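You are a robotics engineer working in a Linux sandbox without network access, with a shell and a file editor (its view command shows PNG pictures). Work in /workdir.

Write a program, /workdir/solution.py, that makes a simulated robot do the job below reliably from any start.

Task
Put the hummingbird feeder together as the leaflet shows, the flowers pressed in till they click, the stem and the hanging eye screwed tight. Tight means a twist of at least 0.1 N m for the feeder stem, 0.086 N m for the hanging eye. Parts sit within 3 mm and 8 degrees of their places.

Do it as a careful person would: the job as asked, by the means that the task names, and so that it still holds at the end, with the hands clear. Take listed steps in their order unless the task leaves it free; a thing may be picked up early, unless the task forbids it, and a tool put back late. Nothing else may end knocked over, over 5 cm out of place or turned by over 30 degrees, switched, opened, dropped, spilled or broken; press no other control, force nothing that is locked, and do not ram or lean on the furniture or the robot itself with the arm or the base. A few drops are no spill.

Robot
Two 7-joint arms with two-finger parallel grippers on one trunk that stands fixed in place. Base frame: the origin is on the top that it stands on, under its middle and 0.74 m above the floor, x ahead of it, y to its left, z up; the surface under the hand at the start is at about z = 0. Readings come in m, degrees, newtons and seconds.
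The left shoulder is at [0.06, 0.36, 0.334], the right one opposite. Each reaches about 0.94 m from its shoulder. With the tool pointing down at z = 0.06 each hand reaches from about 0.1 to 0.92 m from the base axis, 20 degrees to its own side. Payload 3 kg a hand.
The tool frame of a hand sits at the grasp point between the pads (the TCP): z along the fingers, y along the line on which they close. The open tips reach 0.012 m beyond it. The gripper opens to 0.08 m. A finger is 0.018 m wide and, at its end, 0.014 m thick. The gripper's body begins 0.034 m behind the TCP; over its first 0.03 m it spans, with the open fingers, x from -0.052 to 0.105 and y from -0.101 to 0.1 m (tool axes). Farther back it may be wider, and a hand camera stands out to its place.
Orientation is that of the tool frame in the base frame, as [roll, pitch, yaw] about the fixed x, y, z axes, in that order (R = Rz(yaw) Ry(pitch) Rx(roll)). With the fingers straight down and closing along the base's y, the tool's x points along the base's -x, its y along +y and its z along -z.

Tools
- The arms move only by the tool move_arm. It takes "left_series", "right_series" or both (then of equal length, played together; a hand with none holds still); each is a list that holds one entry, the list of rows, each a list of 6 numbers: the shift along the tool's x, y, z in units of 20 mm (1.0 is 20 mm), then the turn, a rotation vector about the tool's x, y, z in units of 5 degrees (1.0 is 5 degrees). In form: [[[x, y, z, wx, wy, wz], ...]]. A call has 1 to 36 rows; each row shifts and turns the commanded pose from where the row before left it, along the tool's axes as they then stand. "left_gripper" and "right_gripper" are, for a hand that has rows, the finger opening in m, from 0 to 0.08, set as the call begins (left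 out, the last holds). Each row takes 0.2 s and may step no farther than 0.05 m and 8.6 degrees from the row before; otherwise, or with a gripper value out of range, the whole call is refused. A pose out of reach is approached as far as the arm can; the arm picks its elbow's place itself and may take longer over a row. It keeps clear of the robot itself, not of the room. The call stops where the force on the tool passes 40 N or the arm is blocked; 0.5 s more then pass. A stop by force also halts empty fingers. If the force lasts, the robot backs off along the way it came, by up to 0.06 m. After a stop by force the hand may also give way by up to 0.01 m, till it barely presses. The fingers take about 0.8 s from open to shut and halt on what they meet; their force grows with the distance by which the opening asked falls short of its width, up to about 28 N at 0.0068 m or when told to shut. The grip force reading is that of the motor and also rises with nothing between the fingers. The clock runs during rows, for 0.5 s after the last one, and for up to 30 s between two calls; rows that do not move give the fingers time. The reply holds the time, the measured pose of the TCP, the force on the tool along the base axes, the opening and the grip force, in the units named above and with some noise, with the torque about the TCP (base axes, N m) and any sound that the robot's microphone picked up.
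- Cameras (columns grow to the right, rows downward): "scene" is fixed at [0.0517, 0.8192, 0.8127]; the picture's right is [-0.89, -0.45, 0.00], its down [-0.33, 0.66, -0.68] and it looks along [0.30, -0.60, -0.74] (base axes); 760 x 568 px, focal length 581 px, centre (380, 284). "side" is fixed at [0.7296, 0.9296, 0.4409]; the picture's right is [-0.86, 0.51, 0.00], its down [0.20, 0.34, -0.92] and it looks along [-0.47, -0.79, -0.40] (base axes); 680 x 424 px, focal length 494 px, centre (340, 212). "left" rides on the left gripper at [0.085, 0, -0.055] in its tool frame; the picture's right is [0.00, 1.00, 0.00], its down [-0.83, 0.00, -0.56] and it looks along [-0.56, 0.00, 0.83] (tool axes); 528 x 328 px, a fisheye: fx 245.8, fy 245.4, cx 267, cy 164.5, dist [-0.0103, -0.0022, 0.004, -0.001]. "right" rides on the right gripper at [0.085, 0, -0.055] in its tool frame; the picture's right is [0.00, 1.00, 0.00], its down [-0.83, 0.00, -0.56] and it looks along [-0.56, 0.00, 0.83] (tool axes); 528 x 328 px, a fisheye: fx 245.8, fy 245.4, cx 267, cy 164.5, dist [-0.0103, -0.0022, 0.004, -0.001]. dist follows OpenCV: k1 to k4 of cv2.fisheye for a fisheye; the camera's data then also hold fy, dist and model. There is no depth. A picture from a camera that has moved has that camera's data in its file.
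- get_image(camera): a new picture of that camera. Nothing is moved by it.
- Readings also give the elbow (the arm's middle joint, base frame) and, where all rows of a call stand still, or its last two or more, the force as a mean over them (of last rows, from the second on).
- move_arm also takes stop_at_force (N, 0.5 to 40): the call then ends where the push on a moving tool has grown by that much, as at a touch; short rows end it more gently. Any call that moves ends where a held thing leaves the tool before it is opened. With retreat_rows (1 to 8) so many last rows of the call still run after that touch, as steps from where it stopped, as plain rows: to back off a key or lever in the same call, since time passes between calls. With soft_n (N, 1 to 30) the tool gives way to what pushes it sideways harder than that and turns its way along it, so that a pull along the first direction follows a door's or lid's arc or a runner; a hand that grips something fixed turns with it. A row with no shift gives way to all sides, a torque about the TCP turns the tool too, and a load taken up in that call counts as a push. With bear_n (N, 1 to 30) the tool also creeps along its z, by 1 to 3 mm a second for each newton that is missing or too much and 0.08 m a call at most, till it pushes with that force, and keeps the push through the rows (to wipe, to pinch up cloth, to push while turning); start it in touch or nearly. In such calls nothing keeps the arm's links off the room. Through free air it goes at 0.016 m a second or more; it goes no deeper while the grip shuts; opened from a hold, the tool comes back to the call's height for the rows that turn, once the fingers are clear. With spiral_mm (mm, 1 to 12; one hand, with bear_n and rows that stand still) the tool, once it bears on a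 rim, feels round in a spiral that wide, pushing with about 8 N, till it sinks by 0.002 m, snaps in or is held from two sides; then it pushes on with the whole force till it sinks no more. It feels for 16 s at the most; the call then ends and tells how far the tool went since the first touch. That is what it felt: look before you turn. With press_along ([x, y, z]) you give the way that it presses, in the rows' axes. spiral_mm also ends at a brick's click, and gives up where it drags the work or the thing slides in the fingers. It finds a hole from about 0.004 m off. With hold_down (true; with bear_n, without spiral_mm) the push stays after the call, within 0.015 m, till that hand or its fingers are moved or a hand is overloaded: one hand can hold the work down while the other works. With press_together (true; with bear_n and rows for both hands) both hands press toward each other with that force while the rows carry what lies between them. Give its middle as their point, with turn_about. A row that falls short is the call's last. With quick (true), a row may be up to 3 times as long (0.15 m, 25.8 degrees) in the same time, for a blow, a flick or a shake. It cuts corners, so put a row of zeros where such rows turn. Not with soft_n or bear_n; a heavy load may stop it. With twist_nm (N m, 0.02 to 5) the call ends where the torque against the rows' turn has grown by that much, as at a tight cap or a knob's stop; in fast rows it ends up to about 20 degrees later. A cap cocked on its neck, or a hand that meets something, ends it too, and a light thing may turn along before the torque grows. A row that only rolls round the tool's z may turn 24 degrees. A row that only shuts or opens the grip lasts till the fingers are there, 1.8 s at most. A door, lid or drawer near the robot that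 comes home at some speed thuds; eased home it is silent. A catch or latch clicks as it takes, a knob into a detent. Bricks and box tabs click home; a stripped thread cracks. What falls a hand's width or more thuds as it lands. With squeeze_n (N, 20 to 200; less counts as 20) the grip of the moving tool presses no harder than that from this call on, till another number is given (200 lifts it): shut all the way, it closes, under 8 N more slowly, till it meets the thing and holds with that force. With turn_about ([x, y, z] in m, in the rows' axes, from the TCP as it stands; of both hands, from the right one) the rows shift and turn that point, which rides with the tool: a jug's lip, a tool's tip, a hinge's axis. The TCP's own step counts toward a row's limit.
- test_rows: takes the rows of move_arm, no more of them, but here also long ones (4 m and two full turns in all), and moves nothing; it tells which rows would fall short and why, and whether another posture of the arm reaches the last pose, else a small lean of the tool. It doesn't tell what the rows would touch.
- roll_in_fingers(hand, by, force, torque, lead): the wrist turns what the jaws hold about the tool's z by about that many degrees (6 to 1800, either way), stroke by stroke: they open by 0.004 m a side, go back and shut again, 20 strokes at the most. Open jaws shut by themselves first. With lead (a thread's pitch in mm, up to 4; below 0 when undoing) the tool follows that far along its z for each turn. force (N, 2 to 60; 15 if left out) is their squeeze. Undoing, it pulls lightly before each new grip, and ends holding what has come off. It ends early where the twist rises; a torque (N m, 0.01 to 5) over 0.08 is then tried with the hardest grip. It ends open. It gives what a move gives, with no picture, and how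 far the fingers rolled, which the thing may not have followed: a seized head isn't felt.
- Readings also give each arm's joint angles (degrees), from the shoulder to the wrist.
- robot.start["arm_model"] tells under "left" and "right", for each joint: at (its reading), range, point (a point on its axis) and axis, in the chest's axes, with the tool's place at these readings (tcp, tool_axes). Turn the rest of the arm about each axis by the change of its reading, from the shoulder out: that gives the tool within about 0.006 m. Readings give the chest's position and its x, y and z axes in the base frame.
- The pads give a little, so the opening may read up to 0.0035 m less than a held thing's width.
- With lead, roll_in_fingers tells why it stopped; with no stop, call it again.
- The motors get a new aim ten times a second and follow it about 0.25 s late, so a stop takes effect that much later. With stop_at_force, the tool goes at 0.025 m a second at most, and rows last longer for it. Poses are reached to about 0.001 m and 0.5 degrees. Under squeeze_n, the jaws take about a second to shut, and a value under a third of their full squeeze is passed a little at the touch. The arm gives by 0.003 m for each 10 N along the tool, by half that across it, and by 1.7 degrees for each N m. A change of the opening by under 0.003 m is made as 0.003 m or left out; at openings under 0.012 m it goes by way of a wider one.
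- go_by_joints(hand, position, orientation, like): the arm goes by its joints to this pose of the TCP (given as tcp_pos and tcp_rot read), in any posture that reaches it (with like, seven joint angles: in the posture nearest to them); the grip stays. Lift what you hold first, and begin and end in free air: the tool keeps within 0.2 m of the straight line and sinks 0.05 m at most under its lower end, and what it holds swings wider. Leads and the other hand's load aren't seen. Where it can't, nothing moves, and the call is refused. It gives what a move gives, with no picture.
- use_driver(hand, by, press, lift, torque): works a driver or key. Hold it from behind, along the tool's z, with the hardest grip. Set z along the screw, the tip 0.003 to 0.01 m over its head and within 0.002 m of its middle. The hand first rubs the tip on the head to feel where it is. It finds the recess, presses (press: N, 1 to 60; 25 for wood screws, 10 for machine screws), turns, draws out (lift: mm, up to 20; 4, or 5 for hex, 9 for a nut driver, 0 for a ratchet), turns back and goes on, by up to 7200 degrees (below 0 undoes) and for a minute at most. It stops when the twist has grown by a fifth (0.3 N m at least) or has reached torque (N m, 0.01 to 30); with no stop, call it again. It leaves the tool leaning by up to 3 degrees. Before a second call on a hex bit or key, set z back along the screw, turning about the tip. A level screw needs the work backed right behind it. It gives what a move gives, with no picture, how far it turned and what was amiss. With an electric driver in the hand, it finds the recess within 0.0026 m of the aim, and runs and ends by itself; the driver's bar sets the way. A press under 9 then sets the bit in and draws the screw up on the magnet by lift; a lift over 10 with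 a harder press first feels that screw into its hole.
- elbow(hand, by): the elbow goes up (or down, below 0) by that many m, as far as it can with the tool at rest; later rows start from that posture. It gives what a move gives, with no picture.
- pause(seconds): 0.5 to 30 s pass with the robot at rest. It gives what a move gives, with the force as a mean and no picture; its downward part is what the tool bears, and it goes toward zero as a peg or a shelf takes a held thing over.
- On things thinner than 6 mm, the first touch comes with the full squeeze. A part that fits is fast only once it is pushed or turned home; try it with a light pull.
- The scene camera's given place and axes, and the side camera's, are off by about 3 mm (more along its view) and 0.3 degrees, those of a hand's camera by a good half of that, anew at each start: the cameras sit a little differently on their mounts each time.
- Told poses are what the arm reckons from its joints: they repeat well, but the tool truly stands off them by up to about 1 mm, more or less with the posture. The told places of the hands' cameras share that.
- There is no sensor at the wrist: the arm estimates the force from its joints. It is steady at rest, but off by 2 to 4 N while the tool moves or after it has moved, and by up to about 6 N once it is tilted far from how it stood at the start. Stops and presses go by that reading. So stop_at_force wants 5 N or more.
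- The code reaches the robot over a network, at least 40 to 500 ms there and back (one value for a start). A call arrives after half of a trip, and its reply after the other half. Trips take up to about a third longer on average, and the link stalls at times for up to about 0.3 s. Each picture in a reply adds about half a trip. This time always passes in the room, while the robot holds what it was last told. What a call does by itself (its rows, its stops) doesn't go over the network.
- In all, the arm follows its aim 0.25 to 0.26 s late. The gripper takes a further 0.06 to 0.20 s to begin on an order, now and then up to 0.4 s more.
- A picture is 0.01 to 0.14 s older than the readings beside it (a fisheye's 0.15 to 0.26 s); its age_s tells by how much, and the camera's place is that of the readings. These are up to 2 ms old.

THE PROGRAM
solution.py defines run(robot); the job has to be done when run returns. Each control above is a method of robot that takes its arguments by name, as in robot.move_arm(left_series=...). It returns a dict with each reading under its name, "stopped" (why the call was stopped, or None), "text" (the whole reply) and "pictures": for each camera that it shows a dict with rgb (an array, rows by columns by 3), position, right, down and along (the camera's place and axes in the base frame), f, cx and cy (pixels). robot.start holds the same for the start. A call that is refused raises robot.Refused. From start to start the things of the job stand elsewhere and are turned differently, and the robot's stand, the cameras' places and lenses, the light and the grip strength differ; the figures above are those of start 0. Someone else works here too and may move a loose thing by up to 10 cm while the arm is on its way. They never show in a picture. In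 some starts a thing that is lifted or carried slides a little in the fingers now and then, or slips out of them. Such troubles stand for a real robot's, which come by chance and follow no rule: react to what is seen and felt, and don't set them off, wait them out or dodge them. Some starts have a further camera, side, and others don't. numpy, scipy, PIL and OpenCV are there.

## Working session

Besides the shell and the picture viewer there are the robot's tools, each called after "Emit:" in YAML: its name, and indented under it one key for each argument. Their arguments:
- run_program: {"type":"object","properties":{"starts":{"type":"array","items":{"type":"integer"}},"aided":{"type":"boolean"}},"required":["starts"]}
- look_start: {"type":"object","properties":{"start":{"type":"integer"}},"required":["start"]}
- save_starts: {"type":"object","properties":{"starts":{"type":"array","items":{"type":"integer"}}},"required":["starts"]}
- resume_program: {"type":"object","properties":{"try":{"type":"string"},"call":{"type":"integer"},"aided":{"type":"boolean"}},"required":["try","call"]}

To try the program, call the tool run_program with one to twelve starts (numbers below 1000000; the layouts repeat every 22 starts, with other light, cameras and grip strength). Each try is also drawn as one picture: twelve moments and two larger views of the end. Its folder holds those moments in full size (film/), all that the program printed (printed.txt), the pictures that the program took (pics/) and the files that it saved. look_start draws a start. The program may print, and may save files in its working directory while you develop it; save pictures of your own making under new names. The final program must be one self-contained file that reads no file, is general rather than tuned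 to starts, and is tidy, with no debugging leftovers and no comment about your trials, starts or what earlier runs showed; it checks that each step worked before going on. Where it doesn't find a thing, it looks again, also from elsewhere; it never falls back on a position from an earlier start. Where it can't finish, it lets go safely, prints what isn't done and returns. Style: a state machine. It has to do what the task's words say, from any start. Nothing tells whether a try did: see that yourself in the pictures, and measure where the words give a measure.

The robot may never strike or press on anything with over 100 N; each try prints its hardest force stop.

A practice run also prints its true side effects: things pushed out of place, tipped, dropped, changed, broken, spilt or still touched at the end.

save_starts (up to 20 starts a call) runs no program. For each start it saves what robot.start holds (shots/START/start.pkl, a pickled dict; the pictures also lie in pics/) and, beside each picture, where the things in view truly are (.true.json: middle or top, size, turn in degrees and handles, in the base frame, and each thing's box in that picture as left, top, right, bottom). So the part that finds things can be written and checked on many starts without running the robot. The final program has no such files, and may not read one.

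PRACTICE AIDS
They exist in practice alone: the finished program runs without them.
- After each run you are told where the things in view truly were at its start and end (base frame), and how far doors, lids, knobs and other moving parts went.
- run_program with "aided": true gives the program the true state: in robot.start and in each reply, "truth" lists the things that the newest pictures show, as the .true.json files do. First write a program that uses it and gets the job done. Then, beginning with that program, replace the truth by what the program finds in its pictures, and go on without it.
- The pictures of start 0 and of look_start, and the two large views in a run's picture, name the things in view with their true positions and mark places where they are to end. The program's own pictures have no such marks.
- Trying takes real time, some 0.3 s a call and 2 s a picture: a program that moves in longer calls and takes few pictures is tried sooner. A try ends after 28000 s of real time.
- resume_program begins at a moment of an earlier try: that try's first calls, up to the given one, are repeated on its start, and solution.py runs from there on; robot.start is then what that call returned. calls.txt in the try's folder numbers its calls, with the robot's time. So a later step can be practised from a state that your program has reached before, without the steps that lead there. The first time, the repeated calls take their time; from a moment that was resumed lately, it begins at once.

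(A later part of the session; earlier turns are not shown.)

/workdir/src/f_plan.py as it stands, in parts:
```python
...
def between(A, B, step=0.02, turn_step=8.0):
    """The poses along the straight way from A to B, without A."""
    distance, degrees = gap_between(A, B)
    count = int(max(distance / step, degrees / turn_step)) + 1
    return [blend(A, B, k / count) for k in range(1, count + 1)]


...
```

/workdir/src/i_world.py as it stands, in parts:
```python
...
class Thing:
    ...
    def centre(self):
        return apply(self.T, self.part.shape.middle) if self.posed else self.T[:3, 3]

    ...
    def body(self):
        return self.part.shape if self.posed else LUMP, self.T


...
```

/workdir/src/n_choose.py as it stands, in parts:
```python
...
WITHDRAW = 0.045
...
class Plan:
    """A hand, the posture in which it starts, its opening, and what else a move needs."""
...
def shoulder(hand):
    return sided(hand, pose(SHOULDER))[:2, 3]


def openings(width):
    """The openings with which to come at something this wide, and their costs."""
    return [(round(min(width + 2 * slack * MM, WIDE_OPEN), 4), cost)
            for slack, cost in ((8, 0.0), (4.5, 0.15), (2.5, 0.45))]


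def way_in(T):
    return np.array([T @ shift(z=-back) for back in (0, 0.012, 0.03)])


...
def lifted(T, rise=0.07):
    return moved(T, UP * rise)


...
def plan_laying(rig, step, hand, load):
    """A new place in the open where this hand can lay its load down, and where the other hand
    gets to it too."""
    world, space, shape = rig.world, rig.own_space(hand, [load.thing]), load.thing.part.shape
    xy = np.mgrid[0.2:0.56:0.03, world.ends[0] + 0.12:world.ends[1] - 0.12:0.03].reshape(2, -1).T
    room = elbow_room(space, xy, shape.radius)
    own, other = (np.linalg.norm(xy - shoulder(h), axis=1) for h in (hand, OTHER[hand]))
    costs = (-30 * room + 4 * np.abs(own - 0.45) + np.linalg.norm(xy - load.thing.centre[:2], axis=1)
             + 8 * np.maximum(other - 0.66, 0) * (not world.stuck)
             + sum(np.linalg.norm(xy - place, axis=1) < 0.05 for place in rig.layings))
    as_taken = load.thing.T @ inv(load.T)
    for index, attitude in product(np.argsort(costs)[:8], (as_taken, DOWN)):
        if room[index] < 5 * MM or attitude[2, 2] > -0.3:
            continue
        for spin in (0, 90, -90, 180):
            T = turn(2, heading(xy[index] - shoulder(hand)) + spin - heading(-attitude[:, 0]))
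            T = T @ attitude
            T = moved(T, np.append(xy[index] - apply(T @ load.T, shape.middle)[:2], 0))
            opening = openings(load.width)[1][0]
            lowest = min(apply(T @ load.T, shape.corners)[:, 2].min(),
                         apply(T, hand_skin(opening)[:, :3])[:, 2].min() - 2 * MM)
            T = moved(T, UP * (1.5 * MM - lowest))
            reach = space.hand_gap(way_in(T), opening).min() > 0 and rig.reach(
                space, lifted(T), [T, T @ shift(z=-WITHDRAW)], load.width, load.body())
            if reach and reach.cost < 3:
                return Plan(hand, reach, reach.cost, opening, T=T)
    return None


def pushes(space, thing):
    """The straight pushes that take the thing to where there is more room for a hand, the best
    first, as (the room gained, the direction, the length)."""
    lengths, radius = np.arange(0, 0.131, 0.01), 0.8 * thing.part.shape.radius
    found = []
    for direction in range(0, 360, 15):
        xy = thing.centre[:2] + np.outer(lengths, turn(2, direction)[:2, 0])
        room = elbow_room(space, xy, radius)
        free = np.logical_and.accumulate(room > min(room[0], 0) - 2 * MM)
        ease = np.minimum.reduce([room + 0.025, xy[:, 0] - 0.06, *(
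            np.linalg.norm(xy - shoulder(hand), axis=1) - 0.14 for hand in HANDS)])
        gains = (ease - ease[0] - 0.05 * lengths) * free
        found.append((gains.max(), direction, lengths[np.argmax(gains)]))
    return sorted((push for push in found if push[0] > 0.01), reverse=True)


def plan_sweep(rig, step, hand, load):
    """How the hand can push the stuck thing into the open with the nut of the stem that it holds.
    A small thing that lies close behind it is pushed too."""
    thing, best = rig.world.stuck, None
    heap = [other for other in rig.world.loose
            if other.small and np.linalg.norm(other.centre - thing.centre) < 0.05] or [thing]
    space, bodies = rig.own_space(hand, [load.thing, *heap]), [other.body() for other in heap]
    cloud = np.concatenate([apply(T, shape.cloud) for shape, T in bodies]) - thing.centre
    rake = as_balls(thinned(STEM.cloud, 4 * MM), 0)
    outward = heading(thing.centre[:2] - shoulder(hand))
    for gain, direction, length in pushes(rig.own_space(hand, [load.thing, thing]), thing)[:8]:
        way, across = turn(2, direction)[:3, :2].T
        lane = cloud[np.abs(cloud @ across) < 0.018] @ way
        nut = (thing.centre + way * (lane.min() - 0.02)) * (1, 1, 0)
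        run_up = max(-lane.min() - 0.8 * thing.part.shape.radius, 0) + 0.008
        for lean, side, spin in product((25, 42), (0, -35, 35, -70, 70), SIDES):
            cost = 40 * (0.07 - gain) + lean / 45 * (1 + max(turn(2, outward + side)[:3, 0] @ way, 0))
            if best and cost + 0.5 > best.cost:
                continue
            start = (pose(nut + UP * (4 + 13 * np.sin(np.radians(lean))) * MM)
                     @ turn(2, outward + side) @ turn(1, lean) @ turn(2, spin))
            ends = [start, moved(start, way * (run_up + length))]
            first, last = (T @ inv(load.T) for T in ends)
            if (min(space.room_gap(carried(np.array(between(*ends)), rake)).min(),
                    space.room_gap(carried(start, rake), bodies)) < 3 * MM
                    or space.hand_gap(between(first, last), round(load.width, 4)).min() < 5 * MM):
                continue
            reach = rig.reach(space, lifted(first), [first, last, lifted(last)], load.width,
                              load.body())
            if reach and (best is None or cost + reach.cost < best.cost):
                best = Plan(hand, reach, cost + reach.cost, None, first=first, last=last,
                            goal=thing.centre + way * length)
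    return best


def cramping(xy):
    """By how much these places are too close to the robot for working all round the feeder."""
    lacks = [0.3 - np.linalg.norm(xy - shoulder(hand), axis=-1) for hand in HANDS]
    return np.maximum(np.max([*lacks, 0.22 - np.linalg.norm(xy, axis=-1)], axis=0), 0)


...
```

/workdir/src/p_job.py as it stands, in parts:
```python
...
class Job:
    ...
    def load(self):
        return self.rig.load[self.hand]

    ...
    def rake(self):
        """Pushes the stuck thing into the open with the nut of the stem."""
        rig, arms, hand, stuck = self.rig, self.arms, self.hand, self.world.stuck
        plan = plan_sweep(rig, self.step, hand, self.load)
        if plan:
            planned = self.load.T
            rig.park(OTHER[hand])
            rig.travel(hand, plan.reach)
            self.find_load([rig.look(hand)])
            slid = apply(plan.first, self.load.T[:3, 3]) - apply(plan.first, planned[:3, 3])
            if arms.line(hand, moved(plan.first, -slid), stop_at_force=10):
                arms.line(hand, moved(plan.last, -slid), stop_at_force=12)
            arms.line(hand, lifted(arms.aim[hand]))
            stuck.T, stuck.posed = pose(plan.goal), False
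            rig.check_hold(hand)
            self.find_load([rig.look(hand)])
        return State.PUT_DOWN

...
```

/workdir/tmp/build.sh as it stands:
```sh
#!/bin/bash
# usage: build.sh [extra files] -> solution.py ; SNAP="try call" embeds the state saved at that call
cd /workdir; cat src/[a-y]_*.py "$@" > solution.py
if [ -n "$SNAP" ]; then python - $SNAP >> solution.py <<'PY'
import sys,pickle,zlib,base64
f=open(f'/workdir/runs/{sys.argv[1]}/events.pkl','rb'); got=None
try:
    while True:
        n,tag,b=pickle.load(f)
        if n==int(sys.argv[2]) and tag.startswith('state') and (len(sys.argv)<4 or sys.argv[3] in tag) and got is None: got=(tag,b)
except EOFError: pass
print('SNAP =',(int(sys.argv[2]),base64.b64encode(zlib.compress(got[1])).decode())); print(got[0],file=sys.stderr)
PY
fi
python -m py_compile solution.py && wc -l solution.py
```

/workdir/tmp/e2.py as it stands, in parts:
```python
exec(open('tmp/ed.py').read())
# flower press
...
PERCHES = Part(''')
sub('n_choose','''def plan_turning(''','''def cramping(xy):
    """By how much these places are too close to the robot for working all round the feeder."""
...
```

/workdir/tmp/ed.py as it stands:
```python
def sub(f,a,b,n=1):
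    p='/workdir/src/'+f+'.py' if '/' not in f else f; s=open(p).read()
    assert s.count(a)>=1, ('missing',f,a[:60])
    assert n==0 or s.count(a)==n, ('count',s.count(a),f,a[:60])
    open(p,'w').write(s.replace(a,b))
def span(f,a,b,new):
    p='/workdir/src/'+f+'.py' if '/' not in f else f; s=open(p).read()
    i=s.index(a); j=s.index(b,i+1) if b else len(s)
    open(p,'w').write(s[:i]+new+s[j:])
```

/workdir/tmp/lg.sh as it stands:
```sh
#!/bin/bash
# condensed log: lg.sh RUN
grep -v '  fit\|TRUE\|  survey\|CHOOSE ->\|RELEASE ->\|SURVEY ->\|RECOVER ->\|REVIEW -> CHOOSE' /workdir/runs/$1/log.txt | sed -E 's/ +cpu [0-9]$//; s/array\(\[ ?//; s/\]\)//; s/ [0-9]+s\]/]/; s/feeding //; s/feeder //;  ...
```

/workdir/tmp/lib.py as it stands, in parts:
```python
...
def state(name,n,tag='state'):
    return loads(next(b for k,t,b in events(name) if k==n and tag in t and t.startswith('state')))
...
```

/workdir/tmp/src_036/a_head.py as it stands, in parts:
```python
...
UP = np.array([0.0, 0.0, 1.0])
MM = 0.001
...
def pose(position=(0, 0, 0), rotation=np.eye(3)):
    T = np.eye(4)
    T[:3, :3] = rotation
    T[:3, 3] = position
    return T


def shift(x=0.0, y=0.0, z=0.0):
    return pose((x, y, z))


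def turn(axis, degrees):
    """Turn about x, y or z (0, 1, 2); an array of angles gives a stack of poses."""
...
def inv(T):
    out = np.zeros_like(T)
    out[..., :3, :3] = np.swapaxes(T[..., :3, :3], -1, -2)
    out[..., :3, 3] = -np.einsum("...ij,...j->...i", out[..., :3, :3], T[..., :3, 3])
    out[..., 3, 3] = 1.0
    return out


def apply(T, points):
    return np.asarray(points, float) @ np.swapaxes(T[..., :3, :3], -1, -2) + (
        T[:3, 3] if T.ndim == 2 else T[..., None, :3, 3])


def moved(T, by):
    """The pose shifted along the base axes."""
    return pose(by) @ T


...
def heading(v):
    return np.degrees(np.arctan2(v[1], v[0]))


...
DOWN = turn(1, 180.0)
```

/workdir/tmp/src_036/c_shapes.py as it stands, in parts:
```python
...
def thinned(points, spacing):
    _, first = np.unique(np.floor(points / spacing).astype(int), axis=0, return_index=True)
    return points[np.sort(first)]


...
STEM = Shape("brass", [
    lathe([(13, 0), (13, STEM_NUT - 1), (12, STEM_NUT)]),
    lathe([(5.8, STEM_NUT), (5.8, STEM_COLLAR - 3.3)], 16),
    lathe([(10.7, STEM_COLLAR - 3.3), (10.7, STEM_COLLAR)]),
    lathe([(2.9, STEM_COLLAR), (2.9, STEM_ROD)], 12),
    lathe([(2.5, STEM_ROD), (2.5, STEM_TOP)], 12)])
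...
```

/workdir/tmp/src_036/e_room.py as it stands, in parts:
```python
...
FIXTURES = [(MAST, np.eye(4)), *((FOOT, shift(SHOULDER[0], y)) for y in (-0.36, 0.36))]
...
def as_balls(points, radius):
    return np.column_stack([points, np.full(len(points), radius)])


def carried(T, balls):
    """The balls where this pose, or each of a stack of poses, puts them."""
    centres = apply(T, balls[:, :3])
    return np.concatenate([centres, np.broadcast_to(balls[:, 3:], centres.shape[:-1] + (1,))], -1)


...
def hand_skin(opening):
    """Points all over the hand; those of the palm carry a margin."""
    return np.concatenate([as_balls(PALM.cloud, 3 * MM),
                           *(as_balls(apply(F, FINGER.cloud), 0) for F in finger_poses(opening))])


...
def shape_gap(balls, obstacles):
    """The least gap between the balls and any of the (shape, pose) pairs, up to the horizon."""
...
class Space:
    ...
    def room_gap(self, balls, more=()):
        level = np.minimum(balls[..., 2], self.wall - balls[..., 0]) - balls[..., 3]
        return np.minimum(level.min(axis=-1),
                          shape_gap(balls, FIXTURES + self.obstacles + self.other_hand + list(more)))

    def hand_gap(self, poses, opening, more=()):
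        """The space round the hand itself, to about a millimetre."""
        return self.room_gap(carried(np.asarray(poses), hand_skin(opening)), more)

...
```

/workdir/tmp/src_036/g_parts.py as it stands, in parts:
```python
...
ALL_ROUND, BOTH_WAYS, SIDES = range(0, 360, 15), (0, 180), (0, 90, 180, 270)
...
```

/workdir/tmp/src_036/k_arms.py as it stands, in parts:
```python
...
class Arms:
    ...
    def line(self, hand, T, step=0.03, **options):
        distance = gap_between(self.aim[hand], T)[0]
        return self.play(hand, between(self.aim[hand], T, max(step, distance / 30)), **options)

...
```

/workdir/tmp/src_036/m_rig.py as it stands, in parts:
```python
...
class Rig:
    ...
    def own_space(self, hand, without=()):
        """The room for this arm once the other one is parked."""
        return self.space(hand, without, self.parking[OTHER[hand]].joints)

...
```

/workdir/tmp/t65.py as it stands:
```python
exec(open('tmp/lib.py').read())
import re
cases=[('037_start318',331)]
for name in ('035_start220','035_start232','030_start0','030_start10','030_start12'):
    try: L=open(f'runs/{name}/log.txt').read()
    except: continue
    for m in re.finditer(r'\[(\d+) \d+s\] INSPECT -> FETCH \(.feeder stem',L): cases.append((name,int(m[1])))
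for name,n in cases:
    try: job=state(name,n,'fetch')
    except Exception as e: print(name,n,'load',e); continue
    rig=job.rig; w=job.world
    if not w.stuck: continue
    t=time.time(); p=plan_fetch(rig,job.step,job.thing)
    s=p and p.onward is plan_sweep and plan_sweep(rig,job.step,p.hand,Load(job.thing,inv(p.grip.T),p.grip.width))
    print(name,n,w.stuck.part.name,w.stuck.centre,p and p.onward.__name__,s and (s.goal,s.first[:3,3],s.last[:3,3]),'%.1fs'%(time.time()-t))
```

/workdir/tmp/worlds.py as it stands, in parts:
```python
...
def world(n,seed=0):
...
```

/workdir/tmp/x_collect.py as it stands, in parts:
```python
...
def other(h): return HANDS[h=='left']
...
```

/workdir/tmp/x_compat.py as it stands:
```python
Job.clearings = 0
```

```bash
cd /workdir; export OMP_NUM_THREADS=1 OPENBLAS_NUM_THREADS=1; cat > tmp/e.py <<'E'
exec(open('tmp/ed.py').read())
span('n_choose','''def plan_sweep(''','''def cramping(''','''def plan_sweep(rig, step, hand, load):
    """How the hand can push the stuck thing into the open with the nut of the stem that it holds.
    The nut's low edge aims a little inside of the thing's middle, so that the thing slides off
    outward if at all. A small thing that lies close behind it is pushed too."""
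    thing, best = rig.world.stuck, None
    heap = [other for other in rig.world.loose
            if other.small and np.linalg.norm(other.centre - thing.centre) < 0.05] or [thing]
    space, bodies = rig.own_space(hand, [load.thing, *heap]), [other.body() for other in heap]
    cloud = np.concatenate([apply(T, shape.cloud) for shape, T in bodies]) - thing.centre
    rake = as_balls(thinned(STEM.cloud, 4 * MM), 0)
    outward = turn(2, heading(thing.centre[:2] - shoulder(hand)))
    for gain, direction, length in pushes(rig.own_space(hand, [load.thing, thing]), thing)[:8]:
        way, across = turn(2, direction)[:3, :2].T
        behind = -(cloud[np.abs(cloud @ across) < 0.022] @ way).min()
        nut = (thing.centre - way * (behind + 0.02)) * (1, 1, 0)
        run_up = max(behind - 0.8 * thing.part.shape.radius, 0) + 0.008
        for share, lean, side, spin in product((1, 0.5, 0), (25, 42), (0, -35, 35, -70, 70), SIDES):
            leaning, sag = outward @ turn(2, side), 13 * MM * np.sin(np.radians(lean))
            cost = 40 * (0.07 - gain) + lean / 45 * (1 + max(leaning[:3, 0] @ way, 0)) + 1 - share
            if best and cost + 0.5 > best.cost:
                continue
            aside = -share * (sag * leaning[:3, 0] + 3 * MM * outward[:3, 0]) @ across
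            start = (pose(nut + aside * across + UP * (4 * MM + sag))
                     @ leaning @ turn(1, lean) @ turn(2, spin))
            ends = [start, moved(start, way * (run_up + length))]
            first, last = (T @ inv(load.T) for T in ends)
            if (min(space.room_gap(carried(np.array(between(*ends)), rake)).min(),
                    space.room_gap(carried(start, rake), bodies)) < 3 * MM
                    or space.hand_gap(between(first, last), round(load.width, 4)).min() < 5 * MM):
                continue
            poses = [lifted(first), first, last]
            reach = rig.reach(space, moved(poses[0], 0.04 * outward[:3, 0]), poses + [lifted(last)],
                              load.width, load.body())
            if reach and (best is None or cost + reach.cost < best.cost):
                best = Plan(hand, reach, cost + reach.cost, None, poses=poses,
                            goal=thing.centre + way * length)
    return best


''')
sub('p_job','''            slid = apply(plan.first, self.load.T[:3, 3]) - apply(plan.first, planned[:3, 3])
            if arms.line(hand, moved(plan.first, -slid), stop_at_force=10):
                arms.line(hand, moved(plan.last, -slid), stop_at_force=12)
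''','''            slid = plan.poses[0][:3, :3] @ (self.load.T - planned)[:3, 3]
            for T in plan.poses:
                if not arms.line(hand, moved(T, -slid), stop_at_force=12):
                    break
''')
span('n_choose','''    as_taken = load.thing.T @ inv(load.T)''','''def pushes(''','''    as_taken, opening = load.thing.T @ inv(load.T), openings(load.width)[1][0]
    attitudes = [attitude for attitude in (as_taken, DOWN) if attitude[2, 2] < -0.3]
    roomy, tight = np.argsort(costs + 20 * (room < 5 * MM))[:12], np.argsort(-room)[:40]
    for index, attitude, spin in product([*roomy, *tight], attitudes, (0, 90, -90, 180)):
        T = turn(2, heading(xy[index] - shoulder(hand)) + spin - heading(-attitude[:, 0])) @ attitude
        T = moved(T, np.append(xy[index] - apply(T @ load.T, shape.middle)[:2], 0))
        lowest = min(apply(T @ load.T, shape.corners)[:, 2].min(),
                     apply(T, hand_skin(opening)[:, :3])[:, 2].min() - 2 * MM)
        T = moved(T, UP * (1.5 * MM - lowest))
        part = as_balls(apply(T @ load.T, shape.cloud), 4 * MM)
        if min(shape_gap(part, FIXTURES + space.obstacles),
               space.hand_gap(way_in(T), opening).min()) > 0:
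            reach = rig.reach(space, lifted(T), [T, T @ shift(z=-WITHDRAW)], load.width, load.body())
            if reach and reach.cost < 3:
                return Plan(hand, reach, reach.cost, opening, T=T)
    return None


''')
E
python tmp/e.py; sed -i "s/s.first\[:3,3\],s.last\[:3,3\]/s.poses[1][:3,3],s.poses[2][:3,3],round(s.cost,2)/; s/,'030_start0','030_start10','030_start12'//; s/cases=\[('037_start318',331)\]/cases=[('037_start318',331),('038_start318',384)]/" tmp/t65.py; python tmp/t65.py; cat > tmp/t66.py <<'E'
exec(open('tmp/lib.py').read())
for name,n,tag in (('038_start318',401,'put_down'),('038_start318',349,'put_down'),('035_start220',304,'put_down'),('035_start220',230,'put_down'),('035_start232',403,'put_down'),('035_start232',648,'put_down')):
    job=state(name,n,tag); t=time.time(); p=plan_laying(job.rig,job.step,job.hand,job.load); print(name,n,p and (p.T@job.load.T)[:3,2:].T.round(2).tolist(),'%.1f'%(time.time()-t))
E
python tmp/t66.py
```

```text
037_start318 331 perch [ 0.17 -0.39  0.01] plan_sweep (array([ 0.2 , -0.5 ,  0.01]), array([ 0.23, -0.32,  0.11]), array([ 0.26, -0.44,  0.11]), np.float64(2.02)) 7.6s
038_start318 384 perch [ 0.15 -0.41  0.01] plan_sweep (array([ 0.15, -0.54,  0.01]), array([ 0.23, -0.35,  0.11]), array([ 0.23, -0.49,  0.11]), np.float64(1.93)) 9.5s
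035_start220 186 perch [ 0.48 -0.13  0.01] plan_laying False 1.0s
035_start220 608 feeding flower [ 0.17 -0.32  0.01] plan_sweep (array([ 0.17, -0.19,  0.01]), array([ 0.24, -0.37,  0.11]), array([ 0.24, -0.23,  0.11]), np.float64(1.9)) 10.7s
035_start220 668 feeding flower [ 0.17 -0.32  0.01] plan_sweep (array([ 0.17, -0.19,  0.01]), array([ 0.24, -0.37,  0.11]), array([ 0.24, -0.23,  0.11]), np.float64(1.9)) 10.7s
035_start220 755 feeding flower [ 0.17 -0.32  0.01] plan_sweep (array([ 0.17, -0.19,  0.01]), array([ 0.24, -0.37,  0.11]), array([ 0.24, -0.23,  0.11]), np.float64(1.8)) 8.5s
035_start232 175 perch [ 0.18 -0.38  0.01] plan_sweep (array([ 0.18, -0.49,  0.01]), array([ 0.26, -0.35,  0.11]), array([ 0.26, -0.46,  0.11]), np.float64(2.97)) 12.1s
035_start232 262 perch [ 0.17 -0.44  0.01] plan_sweep (array([ 0.14, -0.56,  0.01]), array([ 0.25, -0.4 ,  0.11]), array([ 0.22, -0.53,  0.11]), np.float64(2.85)) 3.7s
035_start232 355 perch [ 0.12 -0.46  0.01] plan_sweep (array([ 0.2 , -0.46,  0.01]), array([ 0.08, -0.53,  0.11]), array([ 0.16, -0.53,  0.11]), np.float64(2.88)) 8.9s
038_start318 401 [[0.0, 0.0, 1.0], [0.56, -0.63, 0.0]] 0.0
038_start318 349 [[-0.0, 0.0, 1.0], [0.56, -0.63, 0.0]] 0.0
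035_start220 304 [[-0.87, 0.03, 0.49], [0.56, -0.43, 0.07]] 0.1
035_start220 230 [[0.57, 0.1, 0.81], [0.3, 0.02, 0.0]] 0.0
035_start232 403 [[0.52, -0.3, 0.8], [0.45, -0.15, 0.0]] 0.0
035_start232 648 [[-0.45, -0.69, 0.57], [0.3, 0.03, 0.01]] 0.0
```

```bash
cd /workdir; export OMP_NUM_THREADS=1 OPENBLAS_NUM_THREADS=1; cat > tmp/e.py <<'E'
exec(open('tmp/ed.py').read())
sub('n_choose','''    attitudes = [attitude for attitude in (as_taken, DOWN) if attitude[2, 2] < -0.3]
    roomy, tight = np.argsort(costs + 20 * (room < 5 * MM))[:12], np.argsort(-room)[:40]
    for index, attitude, spin in product([*roomy, *tight], attitudes, (0, 90, -90, 180)):
''','''    places = [*np.argsort(costs + 20 * (room < 5 * MM))[:12], *np.argsort(costs)[:60]]
    options = product(places, [T for T in (as_taken, DOWN) if T[2, 2] < -0.3], (0, 90, -90, 180))
    if not load.thing.small:
        options = sorted(options, key=lambda option: option[1] is DOWN)
    for index, attitude, spin in options:
''')
sub('n_choose','''    gets to it too."""
    world, space, shape''','''    gets to it too. A large part is laid as it lay before, if that can be done."""
    world, space, shape''')
E
python tmp/e.py; python tmp/t66.py; SNAP="036_start318 266 choose" tmp/build.sh tmp/z_dev.py tmp/x_compat.py
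```

```text
038_start318 401 [[0.0, 0.0, 1.0], [0.56, -0.63, 0.0]] 0.0
038_start318 349 [[-0.0, 0.0, 1.0], [0.56, -0.63, 0.0]] 0.0
035_start220 304 [[-0.87, 0.03, 0.49], [0.56, -0.43, 0.07]] 2.3
035_start220 230 [[0.57, 0.1, 0.81], [0.3, 0.02, 0.0]] 0.0
035_start232 403 [[0.52, -0.3, 0.8], [0.45, -0.15, 0.0]] 0.0
035_start232 648 [[-0.45, -0.69, 0.57], [0.3, 0.03, 0.01]] 0.0
3176 solution.pystate choose
```

Emit:
resume_program:
  try: "036_start318"
  call: 266

```text
start 318: the program ran to its end; ended at 2241 s after 978 calls; force stops 0; side effects: none; picture: runs/039_start318/film.png
truly, at the start (base frame, m): feeder basin middle [0.256, -0.116, 0.032], turned 174.0 degrees; feeder cover middle [0.164, 0.112, 0.011], turned 93.0 degrees; perch middle [0.251, -0.555, 0.009], turned -168.0 degrees; perch middle [0.529, -0.189, 0.009], turned -46.0 degrees; perch middle [0.204, -0.637, 0.009], turned -169.0 degrees; perch middle [0.194, -0.465, 0.009], turned -138.0 degrees; rain guard middle [0.542, 0.146, 0.024], turned 90.0 degrees; bead middle [0.408, 0.236, 0.009], turned -109.0 degrees; ant moat middle [0.247, 0.384, 0.015], turned -131.0 degrees; feeding flower middle [0.52, -0.109, 0.012], turned 62.0 degrees; feeding flower middle [0.431, -0.101, 0.012], turned 51.0 degrees; feeding flower middle [0.194, -0.368, 0.012], turned 60.0 degrees; feeding flower middle [0.264, -0.266, 0.012], turned 76.0 degrees; feeder stem middle [0.446, -0.37, 0.081], turned -96.0 degrees; hanging eye middle [0.47, 0.002, 0.012], turned -123.0 degrees; drying block middle [0.369, -0.399, 0.013], turned -96.0 degrees
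truly, at the end (base frame, m): feeder basin middle [0.257, -0.123, 0.032], turned 174.0 degrees; feeder cover middle [0.256, -0.123, 0.045], turned 84.0 degrees; perch middle [0.154, -0.112, 0.028], turned 174.0 degrees; perch middle [0.36, -0.135, 0.028], turned -6.0 degrees; perch middle [0.268, -0.02, 0.028], turned 84.0 degrees; perch middle [0.246, -0.226, 0.028], turned -96.0 degrees; rain guard middle [0.257, -0.123, 0.126], turned -6.0 degrees; bead middle [0.257, -0.124, 0.159], turned -109.0 degrees; ant moat middle [0.257, -0.124, 0.183], turned -98.0 degrees; feeding flower middle [0.262, -0.07, 0.044], turned 12.0 degrees; feeding flower middle [0.309, -0.128, 0.044], turned 44.0 degrees; feeding flower middle [0.251, -0.175, 0.044], turned -146.0 degrees; feeding flower middle [0.204, -0.117, 0.044], turned 25.0 degrees; hanging eye middle [0.257, -0.123, 0.218], turned 157.0 degrees; drying block middle [0.369, -0.399, 0.013], turned -96.0 degrees
seated 14 t 2241 cpu 116 ['284 make_room: there is no room to take the feeding flower', '881 inspect: the rain guard cannot be made out'] 2
```

```bash
cd /workdir; tmp/lg.sh 039_start318 100 | cut -c1-900 | head -8; tmp/build.sh tmp/z_dev.py
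```

```text
[278] I(perch, 0.17, -0.39, 0.01, tilt 36) [278] FETCH -> MAKE_ROOM right [278] MAKE_ROOM -> INSPECT [284] I(flower, 0.19, -0.37, 0.01, tilt 0) [284] FETCH -> MAKE_ROOM right [284] MAKE_ROOM SETBACK there is no room to take the flower  [321] I(perch, 0.17, -0.39, 0.01, tilt 36) [321] FETCH -> MAKE_ROOM right [321] MAKE_ROOM -> INSPECT [331] I(stem, 0.45, -0.37, 0.05, tilt 0) [340] FETCH -> RAKE right [350] RAKE -> PUT_DOWN [357] PUT_DOWN -> INSPECT [364] INSPECT -> CHOOSE (stem, 0.56, -0.63, 0.04, tilt 0) [371] I(perch, 0.19, -0.49, 0.01, tilt 35) [378] FETCH -> PUT_DOWN right [386] PUT_DOWN -> INSPECT [392] I(perch, 0.32, 0.13, 0.01, tilt 36) [401] Fright [413] A [414] In [420] ok
[437] I(cover, 0.16, 0.11, 0.01, tilt 0) [446] Fright [459] A [460] In [466] ok
[486] I(flower, 0.26, -0.27, 0.01, tilt 0) [496] Fleft [509] A [511] In [517] ok
[525] I(flower, 0.43, -0.1 , 0.01, tilt 0) [534] Fleft [548] A [550] In [556] ok
[565] INSPECT -> CHOOSE (hanging eye, 0.47, -0. , 0.01, tilt 91) [571] I(flower, 0.52, -0.11, 0.01, tilt 0) [580] Fleft [592] A [594] In [600] ok
[609] I(flower, 0.2 , -0.37, 0.01, tilt 0) [609] FETCH -> MAKE_ROOM left [609] MAKE_ROOM -> INSPECT [619] I(stem, 0.56, -0.63, 0.04, tilt 0) [628] FETCH -> RAKE right [638] RAKE -> PUT_DOWN [646] PUT_DOWN -> INSPECT [654] INSPECT -> CHOOSE (stem, 0.23, 0.18, 0.04, tilt 0) [658] INSPECT -> CHOOSE (flower, 0.2 , -0.5 , 0.01, tilt 0) [667] I(flower, 0.22, -0.42, 0.01, tilt 0) [678] Fright [690] A [692] In [698] ok
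[717] I(stem, 0.23, 0.18, 0.04, tilt 0) [727] Fright [742] A [743] INSERT -> START_THREAD [752] START_THREAD -> RELEASE [822] SCREW -> TIGHTEN [849] TIGHTEN -> CHECK_SCREW [855] CHECK_SCREW -> CHOOSE [872] I(rain guard, 0.54, 0.15, 0.04, tilt 0) [875] FETCH -> INSPECT right [881] INSPECT SETBACK the rain guard cannot be made out  [917] I(rain guard, 0.59, 0.06, 0.04, tilt 0) [926] Fright [940] A [941] In [947] ok
[966] I(bead, 0.41, 0.23, 0.01, tilt 0) [975] Fright [986] A [987] In [993] ok
3174 solution.py
```

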